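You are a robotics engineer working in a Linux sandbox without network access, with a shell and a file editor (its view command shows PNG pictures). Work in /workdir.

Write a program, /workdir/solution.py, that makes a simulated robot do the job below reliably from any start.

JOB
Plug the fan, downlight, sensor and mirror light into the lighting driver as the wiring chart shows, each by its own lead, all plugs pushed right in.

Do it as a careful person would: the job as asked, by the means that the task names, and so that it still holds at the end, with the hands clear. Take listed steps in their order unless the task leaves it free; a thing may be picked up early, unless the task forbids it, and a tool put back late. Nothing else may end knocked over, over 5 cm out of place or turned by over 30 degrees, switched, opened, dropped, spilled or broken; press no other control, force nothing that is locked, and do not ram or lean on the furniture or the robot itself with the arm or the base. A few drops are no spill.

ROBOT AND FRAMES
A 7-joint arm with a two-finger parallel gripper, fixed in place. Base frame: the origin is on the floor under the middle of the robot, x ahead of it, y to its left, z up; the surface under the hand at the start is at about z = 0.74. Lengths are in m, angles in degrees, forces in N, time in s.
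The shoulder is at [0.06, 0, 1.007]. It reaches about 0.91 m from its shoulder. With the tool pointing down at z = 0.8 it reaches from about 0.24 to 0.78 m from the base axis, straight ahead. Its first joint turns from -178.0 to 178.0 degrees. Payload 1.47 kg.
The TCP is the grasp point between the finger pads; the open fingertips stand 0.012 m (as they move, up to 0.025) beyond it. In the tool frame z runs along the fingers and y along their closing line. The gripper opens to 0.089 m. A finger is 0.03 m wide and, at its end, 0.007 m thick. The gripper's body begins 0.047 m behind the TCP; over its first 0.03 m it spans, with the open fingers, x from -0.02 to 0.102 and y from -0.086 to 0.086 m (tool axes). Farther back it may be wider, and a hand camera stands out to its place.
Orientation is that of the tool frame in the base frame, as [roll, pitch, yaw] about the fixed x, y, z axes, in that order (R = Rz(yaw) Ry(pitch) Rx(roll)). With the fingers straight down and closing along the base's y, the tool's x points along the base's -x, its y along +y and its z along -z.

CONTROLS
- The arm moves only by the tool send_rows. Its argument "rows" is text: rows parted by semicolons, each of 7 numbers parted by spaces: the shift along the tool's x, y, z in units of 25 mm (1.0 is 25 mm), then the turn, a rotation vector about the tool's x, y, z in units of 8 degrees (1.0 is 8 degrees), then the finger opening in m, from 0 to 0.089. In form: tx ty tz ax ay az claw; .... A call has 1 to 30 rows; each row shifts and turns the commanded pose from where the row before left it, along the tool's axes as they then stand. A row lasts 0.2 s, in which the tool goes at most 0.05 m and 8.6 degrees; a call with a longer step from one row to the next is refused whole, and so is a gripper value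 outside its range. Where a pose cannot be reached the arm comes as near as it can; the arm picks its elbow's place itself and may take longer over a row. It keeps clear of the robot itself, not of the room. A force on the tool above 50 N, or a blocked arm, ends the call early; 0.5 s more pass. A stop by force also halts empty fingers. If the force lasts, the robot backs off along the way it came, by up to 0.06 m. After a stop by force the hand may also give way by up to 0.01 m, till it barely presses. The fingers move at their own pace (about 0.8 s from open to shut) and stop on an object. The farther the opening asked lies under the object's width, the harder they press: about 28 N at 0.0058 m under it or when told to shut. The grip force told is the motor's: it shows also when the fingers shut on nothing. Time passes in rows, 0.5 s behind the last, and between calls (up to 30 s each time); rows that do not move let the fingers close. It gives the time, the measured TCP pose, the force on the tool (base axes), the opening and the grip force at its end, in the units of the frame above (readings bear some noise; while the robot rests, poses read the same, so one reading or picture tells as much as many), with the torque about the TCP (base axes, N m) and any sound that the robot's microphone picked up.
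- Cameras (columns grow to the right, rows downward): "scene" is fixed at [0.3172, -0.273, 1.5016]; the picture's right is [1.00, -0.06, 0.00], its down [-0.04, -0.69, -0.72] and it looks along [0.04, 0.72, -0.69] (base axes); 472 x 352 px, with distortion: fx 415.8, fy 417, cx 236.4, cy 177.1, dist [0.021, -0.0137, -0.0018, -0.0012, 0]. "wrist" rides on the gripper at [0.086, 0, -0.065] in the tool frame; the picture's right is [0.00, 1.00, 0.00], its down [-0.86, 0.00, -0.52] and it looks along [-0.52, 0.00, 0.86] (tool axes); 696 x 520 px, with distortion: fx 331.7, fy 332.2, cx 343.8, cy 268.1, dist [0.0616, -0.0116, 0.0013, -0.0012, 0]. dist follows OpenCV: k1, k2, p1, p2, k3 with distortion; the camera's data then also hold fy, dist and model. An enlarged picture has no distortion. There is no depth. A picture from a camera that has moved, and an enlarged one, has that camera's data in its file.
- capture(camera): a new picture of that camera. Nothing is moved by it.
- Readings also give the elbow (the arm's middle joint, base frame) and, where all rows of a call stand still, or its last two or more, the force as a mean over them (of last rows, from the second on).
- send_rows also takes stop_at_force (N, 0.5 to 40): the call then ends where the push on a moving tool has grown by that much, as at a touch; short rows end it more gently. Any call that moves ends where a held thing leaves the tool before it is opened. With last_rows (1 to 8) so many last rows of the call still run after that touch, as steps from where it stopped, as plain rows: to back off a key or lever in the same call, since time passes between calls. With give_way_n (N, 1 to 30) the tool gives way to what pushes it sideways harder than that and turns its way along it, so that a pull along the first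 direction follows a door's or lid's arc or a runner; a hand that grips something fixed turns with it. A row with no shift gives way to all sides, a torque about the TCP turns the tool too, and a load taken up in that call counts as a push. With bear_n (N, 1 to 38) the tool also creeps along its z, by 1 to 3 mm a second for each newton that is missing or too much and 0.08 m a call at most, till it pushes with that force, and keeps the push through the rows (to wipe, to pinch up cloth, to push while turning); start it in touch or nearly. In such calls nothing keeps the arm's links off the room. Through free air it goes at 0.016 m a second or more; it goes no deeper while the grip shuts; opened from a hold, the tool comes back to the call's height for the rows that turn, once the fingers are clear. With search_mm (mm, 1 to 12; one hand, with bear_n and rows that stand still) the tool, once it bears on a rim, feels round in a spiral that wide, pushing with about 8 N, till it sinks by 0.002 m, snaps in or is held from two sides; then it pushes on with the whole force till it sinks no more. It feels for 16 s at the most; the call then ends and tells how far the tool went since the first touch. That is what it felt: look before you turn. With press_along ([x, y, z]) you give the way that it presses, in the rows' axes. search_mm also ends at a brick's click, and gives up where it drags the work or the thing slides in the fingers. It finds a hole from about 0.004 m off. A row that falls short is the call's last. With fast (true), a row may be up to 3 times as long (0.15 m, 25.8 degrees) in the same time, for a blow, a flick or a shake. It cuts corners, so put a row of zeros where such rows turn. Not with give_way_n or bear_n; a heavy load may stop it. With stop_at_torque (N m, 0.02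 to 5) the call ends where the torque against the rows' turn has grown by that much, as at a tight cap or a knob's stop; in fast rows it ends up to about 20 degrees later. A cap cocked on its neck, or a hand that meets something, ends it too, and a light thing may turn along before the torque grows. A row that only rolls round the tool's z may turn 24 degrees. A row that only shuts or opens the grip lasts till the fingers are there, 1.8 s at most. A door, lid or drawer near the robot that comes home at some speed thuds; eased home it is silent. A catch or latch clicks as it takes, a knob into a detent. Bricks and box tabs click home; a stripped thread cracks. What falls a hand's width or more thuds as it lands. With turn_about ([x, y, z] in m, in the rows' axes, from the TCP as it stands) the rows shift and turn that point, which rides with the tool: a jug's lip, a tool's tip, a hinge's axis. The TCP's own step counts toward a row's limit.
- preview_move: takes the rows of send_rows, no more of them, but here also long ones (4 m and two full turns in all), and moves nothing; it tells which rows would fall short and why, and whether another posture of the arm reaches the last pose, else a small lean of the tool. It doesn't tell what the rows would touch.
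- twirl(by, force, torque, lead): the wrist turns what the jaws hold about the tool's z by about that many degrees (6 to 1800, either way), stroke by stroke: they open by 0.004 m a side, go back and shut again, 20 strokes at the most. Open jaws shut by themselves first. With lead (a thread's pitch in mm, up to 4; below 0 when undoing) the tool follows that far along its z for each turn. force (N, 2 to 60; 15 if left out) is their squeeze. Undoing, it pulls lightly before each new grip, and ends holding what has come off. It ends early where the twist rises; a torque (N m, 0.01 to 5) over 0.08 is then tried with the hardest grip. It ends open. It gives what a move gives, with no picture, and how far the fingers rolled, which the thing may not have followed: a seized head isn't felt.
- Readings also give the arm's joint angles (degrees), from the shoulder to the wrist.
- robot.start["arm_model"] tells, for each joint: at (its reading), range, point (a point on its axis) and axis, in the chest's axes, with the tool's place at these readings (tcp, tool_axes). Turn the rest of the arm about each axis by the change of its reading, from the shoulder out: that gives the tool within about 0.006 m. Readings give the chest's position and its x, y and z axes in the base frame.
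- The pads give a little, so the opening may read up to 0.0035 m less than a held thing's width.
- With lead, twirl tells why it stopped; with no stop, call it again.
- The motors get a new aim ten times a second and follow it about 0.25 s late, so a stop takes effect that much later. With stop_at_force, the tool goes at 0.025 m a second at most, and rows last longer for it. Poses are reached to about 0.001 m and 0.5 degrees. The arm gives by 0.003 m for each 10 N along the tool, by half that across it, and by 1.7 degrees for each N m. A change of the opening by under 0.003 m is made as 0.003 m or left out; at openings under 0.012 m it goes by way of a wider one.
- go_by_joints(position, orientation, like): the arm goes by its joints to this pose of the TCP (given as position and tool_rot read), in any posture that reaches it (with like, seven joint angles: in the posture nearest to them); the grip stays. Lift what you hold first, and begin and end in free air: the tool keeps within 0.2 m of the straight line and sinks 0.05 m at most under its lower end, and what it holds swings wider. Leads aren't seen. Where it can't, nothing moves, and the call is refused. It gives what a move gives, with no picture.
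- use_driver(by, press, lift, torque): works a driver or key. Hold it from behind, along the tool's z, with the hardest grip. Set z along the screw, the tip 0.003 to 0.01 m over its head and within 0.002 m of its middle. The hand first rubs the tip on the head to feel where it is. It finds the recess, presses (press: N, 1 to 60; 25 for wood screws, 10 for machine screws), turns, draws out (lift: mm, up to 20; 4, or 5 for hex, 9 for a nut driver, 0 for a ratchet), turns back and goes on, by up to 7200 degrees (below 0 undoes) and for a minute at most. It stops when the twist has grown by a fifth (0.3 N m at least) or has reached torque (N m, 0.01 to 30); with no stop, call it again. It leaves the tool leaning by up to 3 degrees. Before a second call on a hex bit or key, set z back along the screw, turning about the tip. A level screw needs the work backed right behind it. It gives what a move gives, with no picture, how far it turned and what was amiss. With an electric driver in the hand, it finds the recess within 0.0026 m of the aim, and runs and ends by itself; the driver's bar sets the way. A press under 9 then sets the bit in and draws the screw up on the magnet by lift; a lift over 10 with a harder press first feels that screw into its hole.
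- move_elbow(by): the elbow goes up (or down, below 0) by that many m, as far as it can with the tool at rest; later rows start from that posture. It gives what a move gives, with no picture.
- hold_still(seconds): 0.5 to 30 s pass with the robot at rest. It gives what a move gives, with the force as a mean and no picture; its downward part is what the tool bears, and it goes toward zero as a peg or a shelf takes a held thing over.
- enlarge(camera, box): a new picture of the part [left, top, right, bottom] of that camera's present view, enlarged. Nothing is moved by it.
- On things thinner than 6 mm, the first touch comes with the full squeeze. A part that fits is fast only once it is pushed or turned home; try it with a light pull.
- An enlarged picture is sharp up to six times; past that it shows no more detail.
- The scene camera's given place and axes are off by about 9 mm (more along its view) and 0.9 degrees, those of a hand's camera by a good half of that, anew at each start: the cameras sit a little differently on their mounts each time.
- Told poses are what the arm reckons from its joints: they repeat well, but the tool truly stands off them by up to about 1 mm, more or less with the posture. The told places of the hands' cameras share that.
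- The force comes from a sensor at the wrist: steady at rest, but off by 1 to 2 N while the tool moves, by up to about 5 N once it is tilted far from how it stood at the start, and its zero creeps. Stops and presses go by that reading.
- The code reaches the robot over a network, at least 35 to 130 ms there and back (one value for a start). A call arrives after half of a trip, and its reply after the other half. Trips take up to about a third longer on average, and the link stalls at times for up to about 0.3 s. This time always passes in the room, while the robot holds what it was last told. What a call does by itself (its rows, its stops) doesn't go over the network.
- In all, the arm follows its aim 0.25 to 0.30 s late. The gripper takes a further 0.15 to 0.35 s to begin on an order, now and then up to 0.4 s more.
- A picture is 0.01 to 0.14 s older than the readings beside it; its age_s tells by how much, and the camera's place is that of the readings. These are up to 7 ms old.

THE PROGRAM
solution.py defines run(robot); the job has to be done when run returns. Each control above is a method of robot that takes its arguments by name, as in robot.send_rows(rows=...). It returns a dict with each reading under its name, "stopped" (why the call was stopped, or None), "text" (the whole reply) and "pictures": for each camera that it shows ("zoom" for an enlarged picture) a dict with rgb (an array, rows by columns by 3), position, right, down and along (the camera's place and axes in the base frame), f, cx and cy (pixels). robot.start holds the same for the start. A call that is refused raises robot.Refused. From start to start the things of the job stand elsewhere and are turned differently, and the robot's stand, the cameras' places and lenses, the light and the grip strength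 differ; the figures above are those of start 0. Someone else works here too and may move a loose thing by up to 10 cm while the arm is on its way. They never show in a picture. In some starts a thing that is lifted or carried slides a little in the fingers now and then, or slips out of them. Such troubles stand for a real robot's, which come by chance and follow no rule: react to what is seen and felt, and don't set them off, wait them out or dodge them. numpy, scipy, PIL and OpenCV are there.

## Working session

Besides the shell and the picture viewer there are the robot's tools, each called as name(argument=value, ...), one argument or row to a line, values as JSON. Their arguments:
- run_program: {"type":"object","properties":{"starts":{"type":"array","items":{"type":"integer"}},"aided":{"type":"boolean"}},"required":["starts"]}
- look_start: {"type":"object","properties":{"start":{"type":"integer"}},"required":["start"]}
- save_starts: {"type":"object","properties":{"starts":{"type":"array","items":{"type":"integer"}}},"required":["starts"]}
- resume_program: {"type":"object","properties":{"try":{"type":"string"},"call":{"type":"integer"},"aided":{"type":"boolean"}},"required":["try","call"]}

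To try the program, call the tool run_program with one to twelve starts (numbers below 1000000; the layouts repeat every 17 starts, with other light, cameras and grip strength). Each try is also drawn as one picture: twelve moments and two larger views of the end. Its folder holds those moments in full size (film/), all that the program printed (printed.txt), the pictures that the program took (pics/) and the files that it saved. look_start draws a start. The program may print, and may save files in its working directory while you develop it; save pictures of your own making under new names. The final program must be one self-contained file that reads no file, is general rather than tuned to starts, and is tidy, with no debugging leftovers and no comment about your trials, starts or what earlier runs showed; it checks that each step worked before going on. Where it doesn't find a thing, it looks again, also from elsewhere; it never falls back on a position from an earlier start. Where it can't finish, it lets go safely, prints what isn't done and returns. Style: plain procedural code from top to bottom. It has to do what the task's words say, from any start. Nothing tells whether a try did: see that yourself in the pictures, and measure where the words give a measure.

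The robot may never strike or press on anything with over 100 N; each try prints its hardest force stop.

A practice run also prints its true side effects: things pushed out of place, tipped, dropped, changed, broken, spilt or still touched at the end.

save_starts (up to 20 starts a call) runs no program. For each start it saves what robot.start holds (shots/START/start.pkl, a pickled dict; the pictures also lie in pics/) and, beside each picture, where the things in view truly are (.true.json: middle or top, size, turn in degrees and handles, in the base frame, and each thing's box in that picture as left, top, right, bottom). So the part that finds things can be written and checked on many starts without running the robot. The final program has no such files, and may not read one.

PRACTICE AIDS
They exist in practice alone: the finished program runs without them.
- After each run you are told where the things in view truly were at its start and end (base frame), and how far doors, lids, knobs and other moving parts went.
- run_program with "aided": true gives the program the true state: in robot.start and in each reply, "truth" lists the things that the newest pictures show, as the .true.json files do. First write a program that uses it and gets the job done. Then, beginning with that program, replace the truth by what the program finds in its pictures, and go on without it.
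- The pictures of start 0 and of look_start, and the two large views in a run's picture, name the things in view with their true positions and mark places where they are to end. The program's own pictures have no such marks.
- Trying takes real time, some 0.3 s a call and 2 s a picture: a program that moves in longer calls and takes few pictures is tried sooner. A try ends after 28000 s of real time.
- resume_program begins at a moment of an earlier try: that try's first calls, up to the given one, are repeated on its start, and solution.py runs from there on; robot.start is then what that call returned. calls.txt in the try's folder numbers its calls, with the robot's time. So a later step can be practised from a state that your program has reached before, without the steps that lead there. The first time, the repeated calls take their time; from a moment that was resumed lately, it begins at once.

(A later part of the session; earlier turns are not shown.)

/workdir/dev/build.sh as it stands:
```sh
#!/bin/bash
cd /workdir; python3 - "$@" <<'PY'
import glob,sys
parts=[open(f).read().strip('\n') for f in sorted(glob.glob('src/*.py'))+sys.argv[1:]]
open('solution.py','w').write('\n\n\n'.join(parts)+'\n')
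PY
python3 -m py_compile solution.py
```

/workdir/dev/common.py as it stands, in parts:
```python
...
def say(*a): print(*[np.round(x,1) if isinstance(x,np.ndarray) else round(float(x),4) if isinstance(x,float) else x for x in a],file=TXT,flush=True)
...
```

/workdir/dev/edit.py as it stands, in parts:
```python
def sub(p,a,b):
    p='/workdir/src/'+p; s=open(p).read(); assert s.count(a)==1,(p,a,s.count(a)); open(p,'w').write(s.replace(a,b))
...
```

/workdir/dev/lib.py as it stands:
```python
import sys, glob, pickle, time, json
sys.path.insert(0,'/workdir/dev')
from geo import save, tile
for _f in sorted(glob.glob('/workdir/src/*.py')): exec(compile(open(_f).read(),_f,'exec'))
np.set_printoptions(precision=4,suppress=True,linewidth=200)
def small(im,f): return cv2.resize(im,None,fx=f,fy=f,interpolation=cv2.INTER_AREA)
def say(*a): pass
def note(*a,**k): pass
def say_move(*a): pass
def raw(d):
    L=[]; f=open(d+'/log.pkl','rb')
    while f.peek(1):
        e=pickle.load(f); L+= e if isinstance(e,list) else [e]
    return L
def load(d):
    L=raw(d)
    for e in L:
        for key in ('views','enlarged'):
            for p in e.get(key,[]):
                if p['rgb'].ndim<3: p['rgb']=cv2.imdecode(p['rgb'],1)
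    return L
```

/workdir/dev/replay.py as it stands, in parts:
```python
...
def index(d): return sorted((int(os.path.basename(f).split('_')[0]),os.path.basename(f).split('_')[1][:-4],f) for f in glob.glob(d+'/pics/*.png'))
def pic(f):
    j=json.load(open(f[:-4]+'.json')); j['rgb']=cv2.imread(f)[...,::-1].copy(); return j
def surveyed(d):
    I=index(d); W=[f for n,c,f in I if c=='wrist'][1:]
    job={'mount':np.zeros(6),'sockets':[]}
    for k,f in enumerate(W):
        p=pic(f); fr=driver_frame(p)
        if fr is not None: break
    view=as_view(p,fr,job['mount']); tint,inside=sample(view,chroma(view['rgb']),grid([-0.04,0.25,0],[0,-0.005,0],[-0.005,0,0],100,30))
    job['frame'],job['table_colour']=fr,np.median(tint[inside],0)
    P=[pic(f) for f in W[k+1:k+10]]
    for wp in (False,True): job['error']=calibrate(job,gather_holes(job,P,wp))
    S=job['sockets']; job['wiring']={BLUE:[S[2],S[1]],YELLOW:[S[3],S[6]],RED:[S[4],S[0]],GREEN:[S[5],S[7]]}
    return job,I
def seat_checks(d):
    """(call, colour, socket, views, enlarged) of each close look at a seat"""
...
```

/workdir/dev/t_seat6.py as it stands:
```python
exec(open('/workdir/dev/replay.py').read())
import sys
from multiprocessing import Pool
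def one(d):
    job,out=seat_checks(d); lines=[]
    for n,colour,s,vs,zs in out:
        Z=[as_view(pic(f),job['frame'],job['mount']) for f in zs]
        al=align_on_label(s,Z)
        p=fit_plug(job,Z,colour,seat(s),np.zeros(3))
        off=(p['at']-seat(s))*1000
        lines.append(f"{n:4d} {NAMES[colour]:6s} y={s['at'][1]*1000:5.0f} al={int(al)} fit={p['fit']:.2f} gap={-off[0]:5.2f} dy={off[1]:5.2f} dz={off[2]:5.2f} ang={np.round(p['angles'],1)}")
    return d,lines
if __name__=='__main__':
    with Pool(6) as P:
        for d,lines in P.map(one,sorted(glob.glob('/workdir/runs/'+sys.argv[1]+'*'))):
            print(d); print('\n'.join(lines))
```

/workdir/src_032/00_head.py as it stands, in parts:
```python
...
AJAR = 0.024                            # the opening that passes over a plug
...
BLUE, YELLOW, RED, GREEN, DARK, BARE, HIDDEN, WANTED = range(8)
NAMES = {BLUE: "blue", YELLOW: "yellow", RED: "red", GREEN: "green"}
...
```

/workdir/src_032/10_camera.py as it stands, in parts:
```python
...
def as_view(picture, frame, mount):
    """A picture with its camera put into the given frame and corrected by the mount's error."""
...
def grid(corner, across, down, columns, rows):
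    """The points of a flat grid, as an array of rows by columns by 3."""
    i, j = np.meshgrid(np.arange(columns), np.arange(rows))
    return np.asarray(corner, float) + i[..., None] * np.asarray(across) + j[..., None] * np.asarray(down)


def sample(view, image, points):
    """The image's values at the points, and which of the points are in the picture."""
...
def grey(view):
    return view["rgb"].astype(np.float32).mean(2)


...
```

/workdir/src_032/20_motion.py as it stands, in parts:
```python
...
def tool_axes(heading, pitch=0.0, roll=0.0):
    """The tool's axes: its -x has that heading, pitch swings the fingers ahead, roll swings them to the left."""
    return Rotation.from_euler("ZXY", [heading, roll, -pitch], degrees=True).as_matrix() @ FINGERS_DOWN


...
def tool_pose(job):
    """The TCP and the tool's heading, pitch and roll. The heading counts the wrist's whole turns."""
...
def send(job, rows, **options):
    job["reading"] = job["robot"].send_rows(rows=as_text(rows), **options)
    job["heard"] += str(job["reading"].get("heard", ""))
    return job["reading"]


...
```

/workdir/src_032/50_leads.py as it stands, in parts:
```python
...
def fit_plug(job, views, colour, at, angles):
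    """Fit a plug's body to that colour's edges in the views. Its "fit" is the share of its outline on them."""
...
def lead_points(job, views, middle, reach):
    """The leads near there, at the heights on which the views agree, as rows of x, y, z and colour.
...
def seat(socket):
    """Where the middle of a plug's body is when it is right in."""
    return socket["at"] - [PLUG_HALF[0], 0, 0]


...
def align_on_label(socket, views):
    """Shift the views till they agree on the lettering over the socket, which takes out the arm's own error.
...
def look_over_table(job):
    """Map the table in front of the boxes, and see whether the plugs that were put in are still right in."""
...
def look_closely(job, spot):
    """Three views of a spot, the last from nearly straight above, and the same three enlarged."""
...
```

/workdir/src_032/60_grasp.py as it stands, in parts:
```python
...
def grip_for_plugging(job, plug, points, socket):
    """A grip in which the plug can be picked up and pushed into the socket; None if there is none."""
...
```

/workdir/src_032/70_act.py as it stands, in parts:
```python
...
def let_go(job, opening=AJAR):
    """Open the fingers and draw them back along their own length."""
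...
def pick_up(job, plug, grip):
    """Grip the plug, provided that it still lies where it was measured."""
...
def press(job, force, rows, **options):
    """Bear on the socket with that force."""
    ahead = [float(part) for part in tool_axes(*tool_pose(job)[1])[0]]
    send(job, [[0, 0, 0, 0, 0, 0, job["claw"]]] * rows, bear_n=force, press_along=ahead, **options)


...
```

View /workdir/view/a.png

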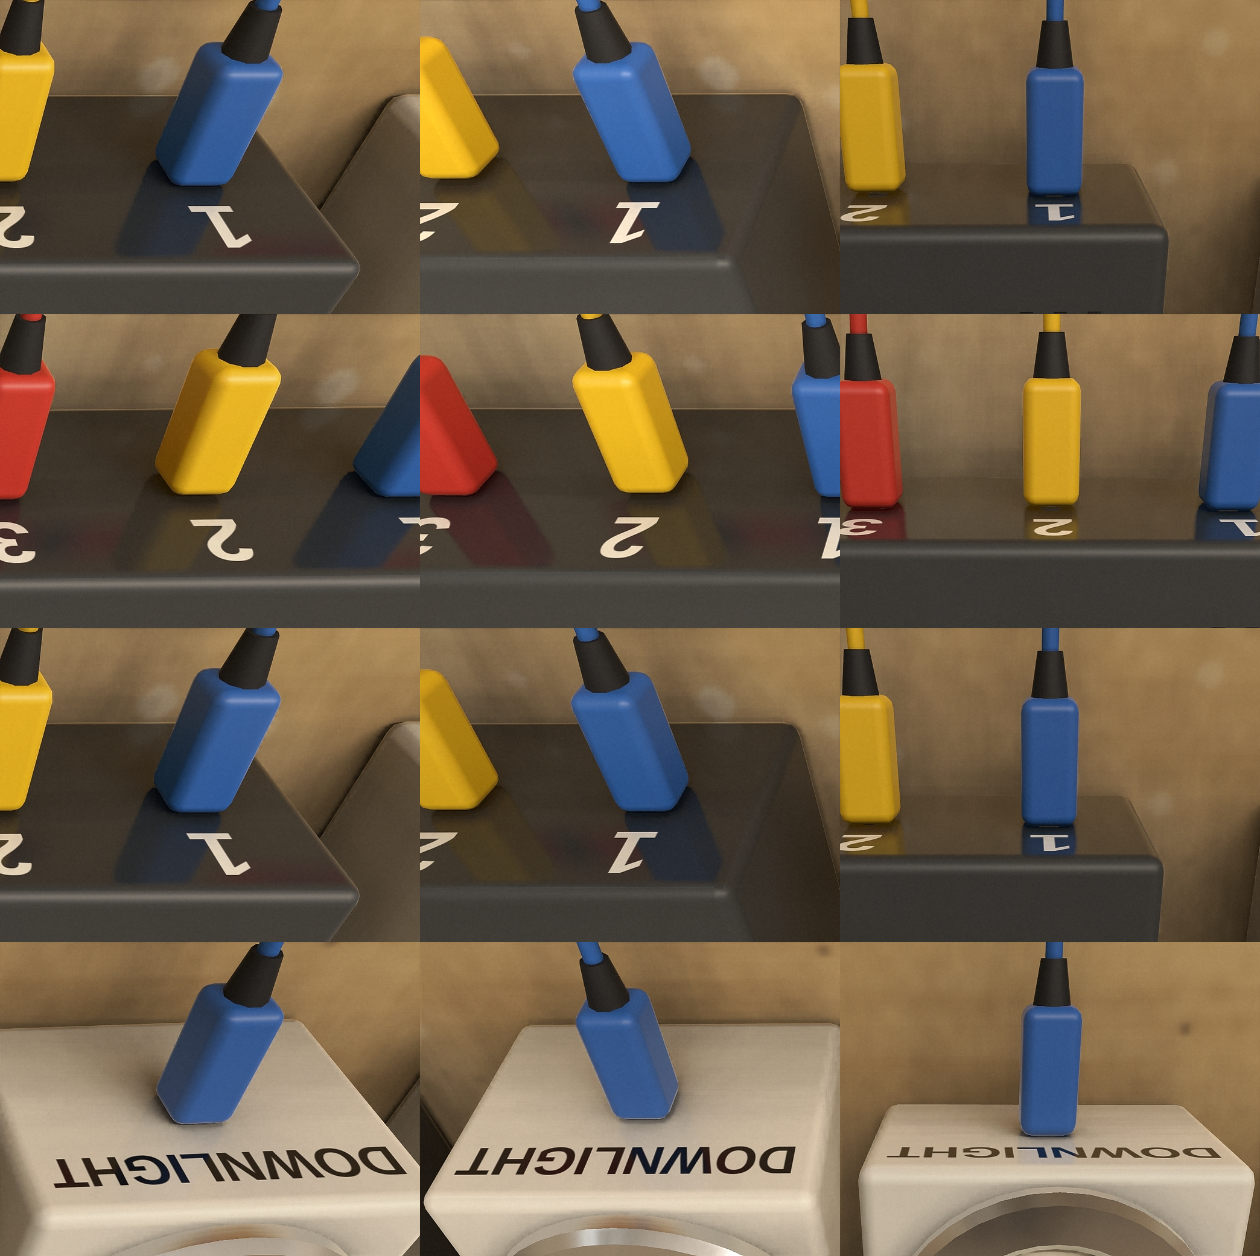

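```bash
cd /workdir && cat > dev/t_al.py <<'EOF'
exec(open('/workdir/dev/replay.py').read())
d='/workdir/runs/032_start512'
job,out=seat_checks(d)
for n,colour,s,vs,zs in out:
    if n not in (580,668,774,783,870,689,571,535): continue
    Z=[as_view(pic(f),job['frame'],job['mount']) for f in zs]
    step, columns, rows = 0.0002, 140, 95
    corner, across, down = s["at"] + [0, 0.014, 0.030], np.array([0, -step, 0]), np.array([0, 0, -step])
    label = sample(Z[0], grey(Z[0]), grid(corner, across, down, columns, rows))[0]
    mx,my=40,120
    points = grid(corner - mx*across - my*down, across, down, columns + 2 * mx, rows + 2 * my)
    r=[]
    for view in Z[1:]:
        score = cv2.matchTemplate(sample(view, grey(view), points)[0], label, cv2.TM_CCOEFF_NORMED)
        at=np.unravel_index(score.argmax(), score.shape)
        r.append((round(float(score.max()),2),np.round((points[at]-corner)*1000,1), np.round(view['eye'],3)))
    print(n,r)
EOF
python3 dev/t_al.py; cat dev/x_slide.py | head -50
```

```text
535 [(0.98, array([ 0. , -4. ,  1.4]), array([-0.12 , -0.406,  0.19 ])), (0.9, array([ 0. , -0.6,  6.6]), array([-0.05 , -0.331,  0.23 ]))]
571 [(0.99, array([0. , 2.2, 0.4]), array([-0.115,  0.118,  0.192])), (0.95, array([ 0. , -0.4,  4.8]), array([-0.049,  0.019,  0.23 ]))]
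580 [(0.98, array([ 0. ,  2.8, -1.4]), array([-0.117,  0.164,  0.191])), (0.9, array([0. , 1.6, 7.2]), array([-0.048,  0.066,  0.23 ]))]
668 [(0.99, array([ 0. ,  1.8, -0.2]), array([-0.117,  0.117,  0.191])), (0.91, array([ 0. , -1. ,  7.8]), array([-0.049,  0.018,  0.23 ]))]
689 [(0.98, array([ 0. ,  3. , -0.4]), array([-0.116,  0.166,  0.19 ])), (0.91, array([0. , 1.8, 6.2]), array([-0.048,  0.064,  0.23 ]))]
774 [(0.98, array([ 0. ,  2.6, -0.4]), array([-0.117,  0.164,  0.191])), (0.86, array([ 0. , -0.6, 10.6]), array([-0.046,  0.064,  0.23 ]))]
783 [(0.97, array([ 0. ,  0.2, -0.2]), array([-0.137,  0.26 ,  0.192])), (0.77, array([ 0. , -2.4,  9. ]), array([-0.047,  0.16 ,  0.232]))]
870 [(0.98, array([ 0. ,  2.2, -0.2]), array([-0.116,  0.165,  0.191])), (0.89, array([ 0. , -0.2,  8. ]), array([-0.048,  0.064,  0.231]))]
def real_run(robot):
    picture = robot.start["pictures"]["wrist"]
    tool = Rotation.from_euler("xyz", robot.start["tool_rot"], degrees=True).as_matrix()
    job = {"robot": robot, "reading": robot.start, "heard": "", "claw": AJAR, "frame": BASE_FRAME, "mount": np.zeros(6),
           "eye": np.subtract(picture["position"], robot.start["position"]) @ tool, "sockets": [], "steps": dict.fromkeys(NAMES, 0), "tries": [], "grips": []}
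    survey(job); job["wiring"] = read_chart(job); look_over_table(job)
    for colour in (BLUE,RED):
        spots=loose_plugs(job,colour)
        s=sight_plug(job,colour,spots[-1],spots)
        say(slide_plug(job,s))
        look_over_table(job)
```

```bash
cd /workdir && python3 - <<'EOF'
exec(open('/workdir/dev/replay.py').read())
import base64
d='/workdir/runs/032_start518'
job,I=surveyed(d)
for s in job['sockets']: s['pictures']=[]; s['plugged']=True
start=json.load(open(I[[c for n,c,f in I].index('wrist')][2][:-4]+'.json'))
state={k:job[k] for k in ('frame','mount','table_colour','sockets','wiring')}
open('dev/x_pull.py','w').write('''
import base64
STATE=%r
def real_run(robot):
    tool = Rotation.from_euler("xyz", robot.start["tool_rot"], degrees=True).as_matrix()
    pic=robot.capture(camera="wrist")["pictures"]["wrist"]
    eye = np.subtract(pic["position"], robot.start["position"]) @ tool
    job = {"robot": robot, "reading": robot.start, "heard": "", "claw": AJAR, "eye": eye,
           "steps": dict.fromkeys(NAMES, 0), "laid_out": dict.fromkeys(NAMES, 0), "on_top": None,
           "tries": [], "grips": [], "holds": [], **pickle.loads(base64.b64decode(STATE))}
    look_over_table(job)
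    for colour,k in ((BLUE,2),(GREEN,5)):
        socket=job["sockets"][k]
        views, enlarged = look_closely(job, socket["at"] + [-0.008, 0, 0.008])
        align_on_label(socket, enlarged)
        plug = fit_plug(job, enlarged, colour, seat(socket), np.zeros(3))
        say(NAMES[colour], (plug["at"]-seat(socket))*1000, plug["angles"])
        others = {**job, "sockets": [other for other in job["sockets"] if other is not socket]}
        grip = grip_for_plugging(others, plug, lead_points(job, views, plug["at"], 0.06), socket)
        job["heard"]=""
        if not (grip and pick_up(job, plug, grip)): say("no grip"); continue
        p0=tool_pose(job)[0]; goal=p0.copy()
        for i in range(16):
            R=tool_axes(*tool_pose(job)[1])
            r=send(job,[[*(np.array([-0.0005,0,0])@R/0.025),0,0,0,0.0]]+[[0,0,0,0,0,0,0.0]]*2)
            say(i,((tool_pose(job)[0]-p0)*1000), np.array(r["contact_force"])@job["frame"][1], r.get("heard",""))
        let_go(job)
''' % base64.b64encode(pickle.dumps(state)))
EOF
dev/build.sh dev/common.py dev/x_pull.py && echo ok
```

```text
ok
```

resume_program(
  try="032_start518",
  call=664,
  aided=true,
)

```text
start 518: the program ran to its end; ended at 1221 s after 80 calls; force stops 0; side effects: none; picture: runs/033_start518/film.png
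truly, at the start (base frame, m): blue lead middle [0.577, 0.145, 0.743]; blue plug middle [0.479, 0.253, 0.747], turned -30.0 degrees; blue plug middle [0.512, 0.279, 0.747], turned 116.0 degrees; yellow lead middle [0.166, 0.446, 0.745]; yellow plug middle [0.243, 0.314, 0.747], turned 95.0 degrees; yellow plug middle [0.259, 0.344, 0.747], turned -64.0 degrees; red lead middle [0.223, 0.437, 0.743]; red plug middle [0.343, 0.356, 0.747], turned 154.0 degrees; red plug middle [0.364, 0.392, 0.747], turned 126.0 degrees; green lead middle [0.546, 0.122, 0.744]; green plug middle [0.416, 0.185, 0.747], turned -49.0 degrees; green plug middle [0.436, 0.222, 0.747], turned -78.0 degrees
truly, at the end (base frame, m): blue lead middle [0.22, 0.476, 0.758]; blue plug middle [0.392, 0.458, 0.747], turned 124.0 degrees; blue plug middle [0.311, 0.551, 0.776], turned -45.0 degrees; yellow lead middle [0.397, 0.273, 0.752]; yellow plug middle [0.565, 0.297, 0.775], turned -146.0 degrees; yellow plug middle [0.422, 0.44, 0.775], turned -145.0 degrees; red lead middle [0.253, 0.451, 0.755]; red plug middle [0.454, 0.408, 0.776], turned -116.0 degrees; red plug middle [0.208, 0.654, 0.775], turned -118.0 degrees; green lead middle [0.487, 0.183, 0.75]; green plug middle [0.475, 0.372, 0.747], turned -58.0 degrees; green plug middle [0.668, 0.194, 0.776], turned 27.0 degrees; wiring chart middle [0.537, 0.688, 0.873], turned -50.0 degrees
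```

```bash
cd /workdir && cat runs/033_start518/log.txt; python3 dev/final.py
```

```text
map 0 t 1124 in 8
      label 0.98
      label 0.95
blue [-0.4  0.6 -0.7] [0.  4.5 1.4]
   grip True short 1.3 width 0.0141
0 [-0.1  0.1  0. ] [ 2.2 -1.5  0.4] 
1 [-0.1  0.1  0. ] [ 2.4 -1.3  0.4] 
2 [-0.1  0.1  0. ] [ 4.7 -0.7  0.6] 
3 [-0.1  0.1  0. ] [ 4.7 -0.6  0.6] 
4 [-0.1  0.1  0. ] [ 5.  -0.8  0.8] 
5 [-0.1  0.  -0.1] [7.3 0.1 0.5] 
6 [-0.1  0.  -0.1] [ 7.3 -0.2  0.5] 
7 [-1.   0.  -0.2] [8.1 0.1 0.5] 
8 [-1.7  0.  -0.3] [7.9 0.4 0.3] 
9 [-1.8 -0.1  0. ] [8.  0.2 0.6] 
10 [-2.5 -0.1  0. ] [8.1 0.6 0.3] 
11 [-2.5 -0.1  0. ] [8.1 0.4 0.3] 
12 [-3.1  0.  -0.4] [8.1 0.3 0.3] 
13 [-7.9  0.  -0.1] [-2.7 -0.4  1.2] pop
14 [-8.  -0.1 -0.1] [-1.2  0.2  0.3] 
15 [-8.4  0.1 -0.1] [-1.  -1.7  0.8] 
      label 0.97
      label 0.93
green [0.3 0.3 0.1] [0.2 1.  0.3]
   grip True short 0.5 width 0.0141
0 [0. 0. 0.] [-1.2 -1.9  0.4] 
1 [0. 0. 0.] [-0.1 -2.   0.7] 
2 [-0.1 -0.1  0. ] [ 2.  -2.3  0.8] 
3 [-0.1 -0.1  0. ] [ 1.8 -2.   0.6] 
4 [-0.1  0.  -0.1] [ 4.  -1.8  0.6] 
5 [-0.1  0.  -0.1] [ 4.  -1.9  0.6] 
6 [-0.1  0.  -0.1] [ 6.  -1.8  0.5] 
7 [-0.1  0.  -0.1] [ 6.1 -1.6  0.8] 
8 [-0.6 -0.1 -0.1] [ 7.4 -1.8  0.5] 
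9 [-0.7  0.  -0.1] [ 7.2 -1.6  0.5] 
10 [-1.6  0.3 -0.1] [ 6.6 -2.4  0.5] 
11 [-2.   0.1 -0.1] [ 7.2 -1.7  0.6] 
12 [-2.   0.1 -0.1] [ 7.4 -1.6  0.5] 
13 [-2.9  0.4  0.1] [ 7.1 -2.5  0.3] 
14 [-3.5  0.2  0.1] [ 7.4 -1.6  0.4] 
15 [-7.8  0.2  0.2] [-2.4 -1.3  0.9] pop
MB 170 cpu 8 real 127 maps 1
unused globals {'run'}
1427 lines; 0 over 120
```

```bash
cd /workdir && grep -n -A18 "def align_on_label" src/*.py; cat dev/edit.py
```

```text
src/50_leads.py:128:def align_on_label(socket, views):
src/50_leads.py-129-    """Shift the views till they agree on the lettering over the socket, which takes out the arm's own error.
src/50_leads.py-130-
src/50_leads.py-131-    Tells whether the lettering was found in all of them."""
src/50_leads.py-132-    step, margin, columns, rows = 0.0002, 30, 140, 95
src/50_leads.py-133-    corner, across, down = socket["at"] + [0, 0.014, 0.030], np.array([0, -step, 0]), np.array([0, 0, -step])
src/50_leads.py-134-    label = sample(views[0], grey(views[0]), grid(corner, across, down, columns, rows))[0]
src/50_leads.py-135-    points = grid(corner - margin * (across + down), across, down, columns + 2 * margin, rows + 2 * margin)
src/50_leads.py-136-    for view in views[1:]:
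src/50_leads.py-137-        score = cv2.matchTemplate(sample(view, grey(view), points)[0], label, cv2.TM_CCOEFF_NORMED)
src/50_leads.py-138-        if score.max() < 0.7:
src/50_leads.py-139-            return False
src/50_leads.py-140-        view["centre"] += project(view, points[np.unravel_index(score.argmax(), score.shape)]) - project(view, corner)
src/50_leads.py-141-        say("      label", round(float(score.max()), 2))
src/50_leads.py-142-    return True
src/50_leads.py-143-
src/50_leads.py-144-
src/50_leads.py-145-def look_over_table(job):
src/50_leads.py-146-    """Map the table in front of the boxes, and see whether the plugs that were put in are still right in."""
def sub(p,a,b):
    p='/workdir/src/'+p; s=open(p).read(); assert s.count(a)==1,(p,a,s.count(a)); open(p,'w').write(s.replace(a,b))
def cut(p,start,end,new):
    p='/workdir/src/'+p; s=open(p).read(); i=s.index(start); j=s.index(end,i+1) if end else len(s); open(p,'w').write(s[:i]+new+s[j:])
```

```bash
cd /workdir && python3 - <<'EOF'
exec(open('dev/edit.py').read())
sub('50_leads.py','step, margin, columns, rows = 0.0002, 30, 140, 95','step, margin, columns, rows = 0.0002, 80, 140, 95')
sub('50_leads.py','    for view in views[1:]:\n        score = cv2.matchTemplate','    for view in views[1:] * 2:\n        score = cv2.matchTemplate')
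sub('50_leads.py','if score.max() < 0.7:','if score.max() < 0.65:')
EOF
timeout 570 python3 dev/t_seat6.py 032_start > view/seats032b.txt; python3 - <<'EOF'
import re,numpy as np
for f in ('view/seats032.txt','view/seats032b.txt'):
    L=[l for l in open('/workdir/'+f) if 'gap=' in l]
    g=np.array([float(re.search(r'gap= *(-?[\d.]+)',l).group(1)) for l in L]); al=np.array(['al=1' in l for l in L])
    print(f,len(L),al.sum(),np.round(np.percentile(g[al],[0,5,50,95,99,100]),2))
EOF
grep -A32 start512 view/seats032b.txt
```

```text
view/seats032.txt 128 123 [-0.54 -0.4  -0.09  0.35  0.56  1.5 ]
view/seats032b.txt 128 128 [-0.78 -0.5  -0.15  0.33  0.52  1.5 ]
/workdir/runs/032_start512
 535 green  y= -325 al=1 fit=0.88 gap=-0.08 dy= 1.12 dz= 0.57 ang=[0.5 0.5 4.1]
 544 yellow y= -180 al=1 fit=0.86 gap=-0.32 dy=-1.24 dz= 1.76 ang=[-0.1 -0.7  2. ]
 553 green  y=  -69 al=1 fit=0.88 gap=-0.54 dy= 0.54 dz= 2.13 ang=[-0.4  1.1 -0.1]
 562 red    y=  -23 al=1 fit=0.92 gap=-0.15 dy=-0.08 dz= 1.32 ang=[-0.4  2.  -0.4]
 571 yellow y=   23 al=1 fit=0.92 gap= 0.56 dy=-0.17 dz= 0.48 ang=[ 0.2  3.8 -0.4]
 580 blue   y=   69 al=1 fit=0.88 gap=-0.66 dy=-0.65 dz= 1.73 ang=[-0.3  0.8 -0.7]
 602 blue   y=  180 al=1 fit=0.91 gap=-0.23 dy= 0.49 dz= 0.79 ang=[0.2 0.7 3.1]
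 611 red    y=  326 al=1 fit=0.81 gap=-0.16 dy= 0.92 dz=-0.14 ang=[ 1.2 -0.8  0.6]
 631 green  y= -325 al=1 fit=0.83 gap=-0.12 dy=-2.00 dz= 3.23 ang=[-0.2  0.7  3. ]
 641 yellow y= -180 al=1 fit=0.86 gap=-0.21 dy=-1.23 dz= 2.47 ang=[-0.6 -0.2  0. ]
 650 green  y=  -69 al=1 fit=0.88 gap=-0.44 dy= 0.07 dz= 1.16 ang=[-0.2  0.9  1.2]
 659 red    y=  -23 al=1 fit=0.91 gap=-0.15 dy=-0.45 dz= 1.81 ang=[-0.5  1.9 -0.3]
 668 yellow y=   23 al=1 fit=0.92 gap= 0.39 dy=-0.01 dz= 0.70 ang=[ 0.2  3.7 -0.1]
 689 blue   y=   69 al=1 fit=0.89 gap=-0.78 dy=-1.02 dz= 1.99 ang=[-0.3  1.3  0.6]
 698 blue   y=  180 al=1 fit=0.91 gap=-0.29 dy= 0.21 dz= 0.78 ang=[0.2 0.6 3.1]
 708 red    y=  326 al=1 fit=0.82 gap=-0.05 dy= 0.47 dz=-0.05 ang=[ 1.1 -0.7 -1.3]
 728 green  y= -325 al=1 fit=0.85 gap=-0.08 dy=-0.71 dz= 1.63 ang=[0.1 0.7 2.9]
 737 yellow y= -180 al=1 fit=0.86 gap=-0.03 dy=-1.11 dz= 1.32 ang=[-0.4 -0.3  0.1]
 746 green  y=  -69 al=1 fit=0.89 gap=-0.40 dy=-0.03 dz= 1.35 ang=[-0.2  0.9 -0.5]
 755 red    y=  -23 al=1 fit=0.92 gap=-0.10 dy=-0.38 dz= 1.48 ang=[-0.5  2.4  0.3]
 764 yellow y=   23 al=1 fit=0.91 gap= 0.03 dy= 0.03 dz= 1.46 ang=[-0.   3.4  0.3]
 774 blue   y=   69 al=1 fit=0.88 gap=-0.65 dy=-0.76 dz= 1.72 ang=[-0.   1.6  0.5]
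 783 blue   y=  180 al=1 fit=0.91 gap=-0.21 dy= 0.56 dz= 0.71 ang=[0.4 0.5 3.1]
 804 red    y=  326 al=1 fit=0.82 gap=-0.05 dy=-0.71 dz=-0.50 ang=[ 0.9 -0.8 -1.5]
 824 green  y= -325 al=1 fit=0.85 gap=-0.07 dy=-0.85 dz= 1.74 ang=[0.1 0.2 2.5]
 834 yellow y= -180 al=1 fit=0.84 gap=-0.06 dy=-0.93 dz= 1.60 ang=[-0.2 -0.1  2.6]
 843 green  y=  -69 al=1 fit=0.88 gap=-0.37 dy=-0.06 dz= 1.35 ang=[-0.2  1.  -1.1]
 852 red    y=  -23 al=1 fit=0.92 gap=-0.12 dy=-0.25 dz= 1.31 ang=[-0.5  2.  -0.2]
 861 yellow y=   23 al=1 fit=0.92 gap=-0.06 dy=-0.11 dz= 0.72 ang=[-0.2  3.   0.6]
 870 blue   y=   69 al=1 fit=0.89 gap=-0.61 dy=-0.45 dz= 1.65 ang=[-0.1  1.  -0.1]
 879 blue   y=  180 al=1 fit=0.91 gap=-0.29 dy= 0.50 dz= 1.12 ang=[-1.  -0.   4.1]
 888 red    y=  326 al=1 fit=0.81 gap=-0.14 dy=-1.19 dz= 0.60 ang=[ 0.9 -0.8 -1.1]
```

```bash
cd /workdir && python3 - <<'EOF'
s=open('dev/x_pull.py').read()
i=s.index('        p0=tool_pose(job)[0]')
s=s[:i]+'''        p0=tool_pose(job)[0]
        def step(d):
            R=tool_axes(*tool_pose(job)[1])
            r=send(job,[[*(np.array([d,0,0])@R/0.025),0,0,0,0.0]]+[[0,0,0,0,0,0,0.0]]*2)
            say(round((tool_pose(job)[0]-p0)[0]*1000,2), np.array(r["contact_force"])@job["frame"][1], r.get("heard",""))
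            return (tool_pose(job)[0]-p0)[0], (np.array(r["contact_force"])@job["frame"][1])[0]
        for out in ((0.0012,0.0024) if colour==BLUE else (0.007,)):
            say("out",out)
            for i in range(30):
                if step(-0.0007)[0] < -out: break
            say("in")
            for i in range(50):
                if step(0.0007)[1] < -24: break
            press(job,1,6)
        let_go(job)
'''
open('dev/x_pull2.py','w').write(s)
EOF
dev/build.sh dev/common.py dev/x_pull2.py && echo ok
```

```text
ok
```

resume_program(
  try="032_start518",
  call=664,
  aided=true,
)

```text
start 518: the program ran to its end; ended at 1324 s after 155 calls; force stops 0; side effects: none; picture: runs/034_start518/film.png
truly, at the start (base frame, m): blue lead middle [0.577, 0.145, 0.743]; blue plug middle [0.479, 0.253, 0.747], turned -30.0 degrees; blue plug middle [0.512, 0.279, 0.747], turned 116.0 degrees; yellow lead middle [0.166, 0.446, 0.745]; yellow plug middle [0.243, 0.314, 0.747], turned 95.0 degrees; yellow plug middle [0.259, 0.344, 0.747], turned -64.0 degrees; red lead middle [0.223, 0.437, 0.743]; red plug middle [0.343, 0.356, 0.747], turned 154.0 degrees; red plug middle [0.364, 0.392, 0.747], turned 126.0 degrees; green lead middle [0.546, 0.122, 0.744]; green plug middle [0.416, 0.185, 0.747], turned -49.0 degrees; green plug middle [0.436, 0.222, 0.747], turned -78.0 degrees
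truly, at the end (base frame, m): blue lead middle [0.226, 0.473, 0.766]; blue plug middle [0.389, 0.473, 0.775], turned 134.0 degrees; blue plug middle [0.311, 0.551, 0.776], turned -45.0 degrees; yellow lead middle [0.396, 0.274, 0.752]; yellow plug middle [0.565, 0.297, 0.775], turned -146.0 degrees; yellow plug middle [0.422, 0.44, 0.775], turned -145.0 degrees; red lead middle [0.253, 0.451, 0.755]; red plug middle [0.454, 0.408, 0.776], turned -116.0 degrees; red plug middle [0.208, 0.654, 0.775], turned -118.0 degrees; green lead middle [0.486, 0.192, 0.755]; green plug middle [0.487, 0.375, 0.775], turned 43.0 degrees; green plug middle [0.668, 0.194, 0.776], turned 27.0 degrees; wiring chart middle [0.537, 0.688, 0.873], turned -50.0 degrees
```

```bash
cd /workdir && cat runs/034_start518/log.txt | grep -v label | awk '{printf "%s | ", $0; if (NR%4==0) print ""}'; python3 dev/final.py
```

```text
map 0 t 1124 in 8 | blue [-0.3  0.8 -0.4] [-0.   4.4  0.2] |    grip True short 0.9 width 0.0141 | out 0.0012 | 
-0.07 [-1.3 -2.   0.7]  | -0.14 [ 2.  -1.1  0.7]  | -0.14 [ 4.8 -1.1  0.5]  | -0.14 [ 4.6 -1.3  0.5]  | 
-0.14 [ 7.1 -0.8  0.5]  | -0.71 [ 8.1 -0.3  0.2]  | -1.06 [ 8.1 -0.5  0.6]  | -1.48 [ 8.  -0.5  0.4]  | 
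in | -1.41 [ 7.  -0.8  0.6]  | -1.41 [ 6.6 -0.5  0.3]  | -1.34 [ 4.7 -1.3  0.5]  | 
-1.34 [ 1.9 -0.9  0.4]  | -1.34 [ 2.  -1.   0.6]  | -1.34 [-0.2 -2.1  0.7]  | -1.27 [-3.1 -2.7  1.4]  | 
-1.27 [-2.9 -2.3  1.6]  | -1.27 [-6.9 -3.5  4.7]  | -1.2 [-9.6 -3.1  5.8]  | -1.2 [-9.3 -3.3  5.8]  | 
-0.57 [-10.5  -3.3   6.5]  | 0.07 [-10.4  -3.7   6.4]  | 0.42 [-11.3  -3.7   7.1]  | 0.42 [-13.4  -4.4   8. ]  | 
0.42 [-13.4  -4.4   7.9]  | 0.57 [-15.5  -4.9   9.1]  | 0.71 [-17.9  -4.6  10.2]  | 0.71 [-17.9  -4.9  10.2]  | 
0.71 [-20.7  -5.3  11.2]  | 0.5 [-23.3  -5.7  12. ]  | 0.5 [-23.3  -5.9  11.9]  | 0.71 [-25.4  -6.4  12.9]  | 
out 0.0024 | 0.14 [-0.4 -2.2  0.5]  | 0.07 [ 1.3 -1.7  1. ]  | 0.07 [ 1.3 -1.6  1. ]  | 
0.0 [ 3.7 -1.1  0.5]  | -0.07 [ 7.6 -1.1  0.5]  | -0.07 [ 7.4 -1.2  0.3]  | -0.78 [ 8.6 -0.6  0.5]  | 
-1.41 [ 8.6 -0.4  0.6]  | -1.98 [ 8.6 -0.7  0.5]  | -2.69 [ 8.4 -0.8  0.3]  | in | 
-2.76 [ 7.2 -1.1  0.4]  | -2.76 [ 5.3 -1.6  0.5]  | -2.76 [ 4.9 -1.6  0.6]  | -2.69 [ 2.5 -1.1  0.6]  | 
-2.69 [ 0.2 -1.9  0.3]  | -2.69 [ 0.1 -1.6  0.5]  | -2.62 [-2.1 -2.4  1.6]  | -2.62 [-5.  -3.4  3. ]  | 
-2.62 [-5.  -2.8  2.5]  | -2.62 [-8.8 -3.   5.3]  | -2.47 [-10.4  -3.5   4.9]  | -2.4 [-10.2  -3.4   5.1]  | 
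-1.27 [-10.8  -3.9   6.8]  | -0.78 [-10.9  -3.8   6.6]  | -0.28 [-10.8  -3.9   6.8]  | 0.35 [-12.3  -4.1   7.8]  | 
0.35 [-13.   -4.4   8.1]  | 0.42 [-15.2  -4.9   9.3]  | 0.42 [-15.1  -4.8   9. ]  | 0.5 [-18.1  -4.7  10.1]  | 
0.64 [-20.6  -5.   11.2]  | 0.64 [-20.6  -5.4  11.2]  | 0.71 [-23.3  -5.6  12.2]  | 0.85 [-25.2  -6.3  12.6]  | 
green [0.2 0.8 0.3] [0.3 0.9 0.7] |    grip True short 0.6 width 0.0141 | out 0.007 | 0.0 [-1.5 -2.   0.9]  | 
0.0 [ 0.6 -2.3  0.4]  | 0.0 [ 2.8 -2.1  0.4]  | 0.0 [ 2.4 -2.   0.3]  | -0.14 [ 4.5 -2.1  0.6]  | 
-0.14 [ 7.3 -2.1  0.4]  | -0.14 [ 6.9 -2.2  0.5]  | -1.06 [ 7.4 -1.8  0.6]  | -2.12 [ 7.2 -1.8  0.6]  | 
-3.18 [ 7.1 -2.3  0.4]  | -3.18 [ 7.1 -1.8  0.4]  | -8.06 [-1.6 -1.6  1. ] pop | in | 
-7.92 [-4.2 -1.6  2. ]  | -7.92 [-4.5 -1.8  2. ]  | -7.42 [-5.2 -1.8  2.6]  | -7.0 [-5.7 -2.   2.5]  | 
-6.79 [-6.3 -1.9  2.5]  | -6.65 [-8.6 -1.6  3.6]  | -6.65 [-8.5 -2.1  3.6]  | -5.16 [-9.1 -1.3  3.6]  | 
-5.16 [-9.  -1.3  3.6]  | -4.74 [-11.2  -1.1   4.6]  | -4.53 [-11.6  -1.3   4.8]  | -4.1 [-13.3  -1.1   5.8]  | 
-3.96 [-13.9  -1.2   6.1]  | -3.54 [-15.5  -1.5   6.7]  | -3.46 [-15.6  -1.1   6.8]  | -3.32 [-16.   -1.3   7.2]  | 
0.21 [-9.3 -1.8  3.9] snap | 0.28 [-11.9  -1.1   5.2]  | 0.35 [-14.3  -1.1   6.3]  | 0.35 [-14.4  -1.1   6. ]  | 
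0.35 [-17.1  -1.3   7. ]  | 0.42 [-19.2  -1.4   8. ]  | 0.42 [-19.   -1.3   7.8]  | 0.42 [-21.   -1.6   8.6]  | 
0.57 [-22.6  -1.8   9.6]  | 0.64 [-23.5  -0.5   9.8]  | 0.99 [-25.2  -1.   10.8]  | MB 174 cpu 8 real 246 maps 1 | 
unused globals {'run'}
1427 lines; 0 over 120
```

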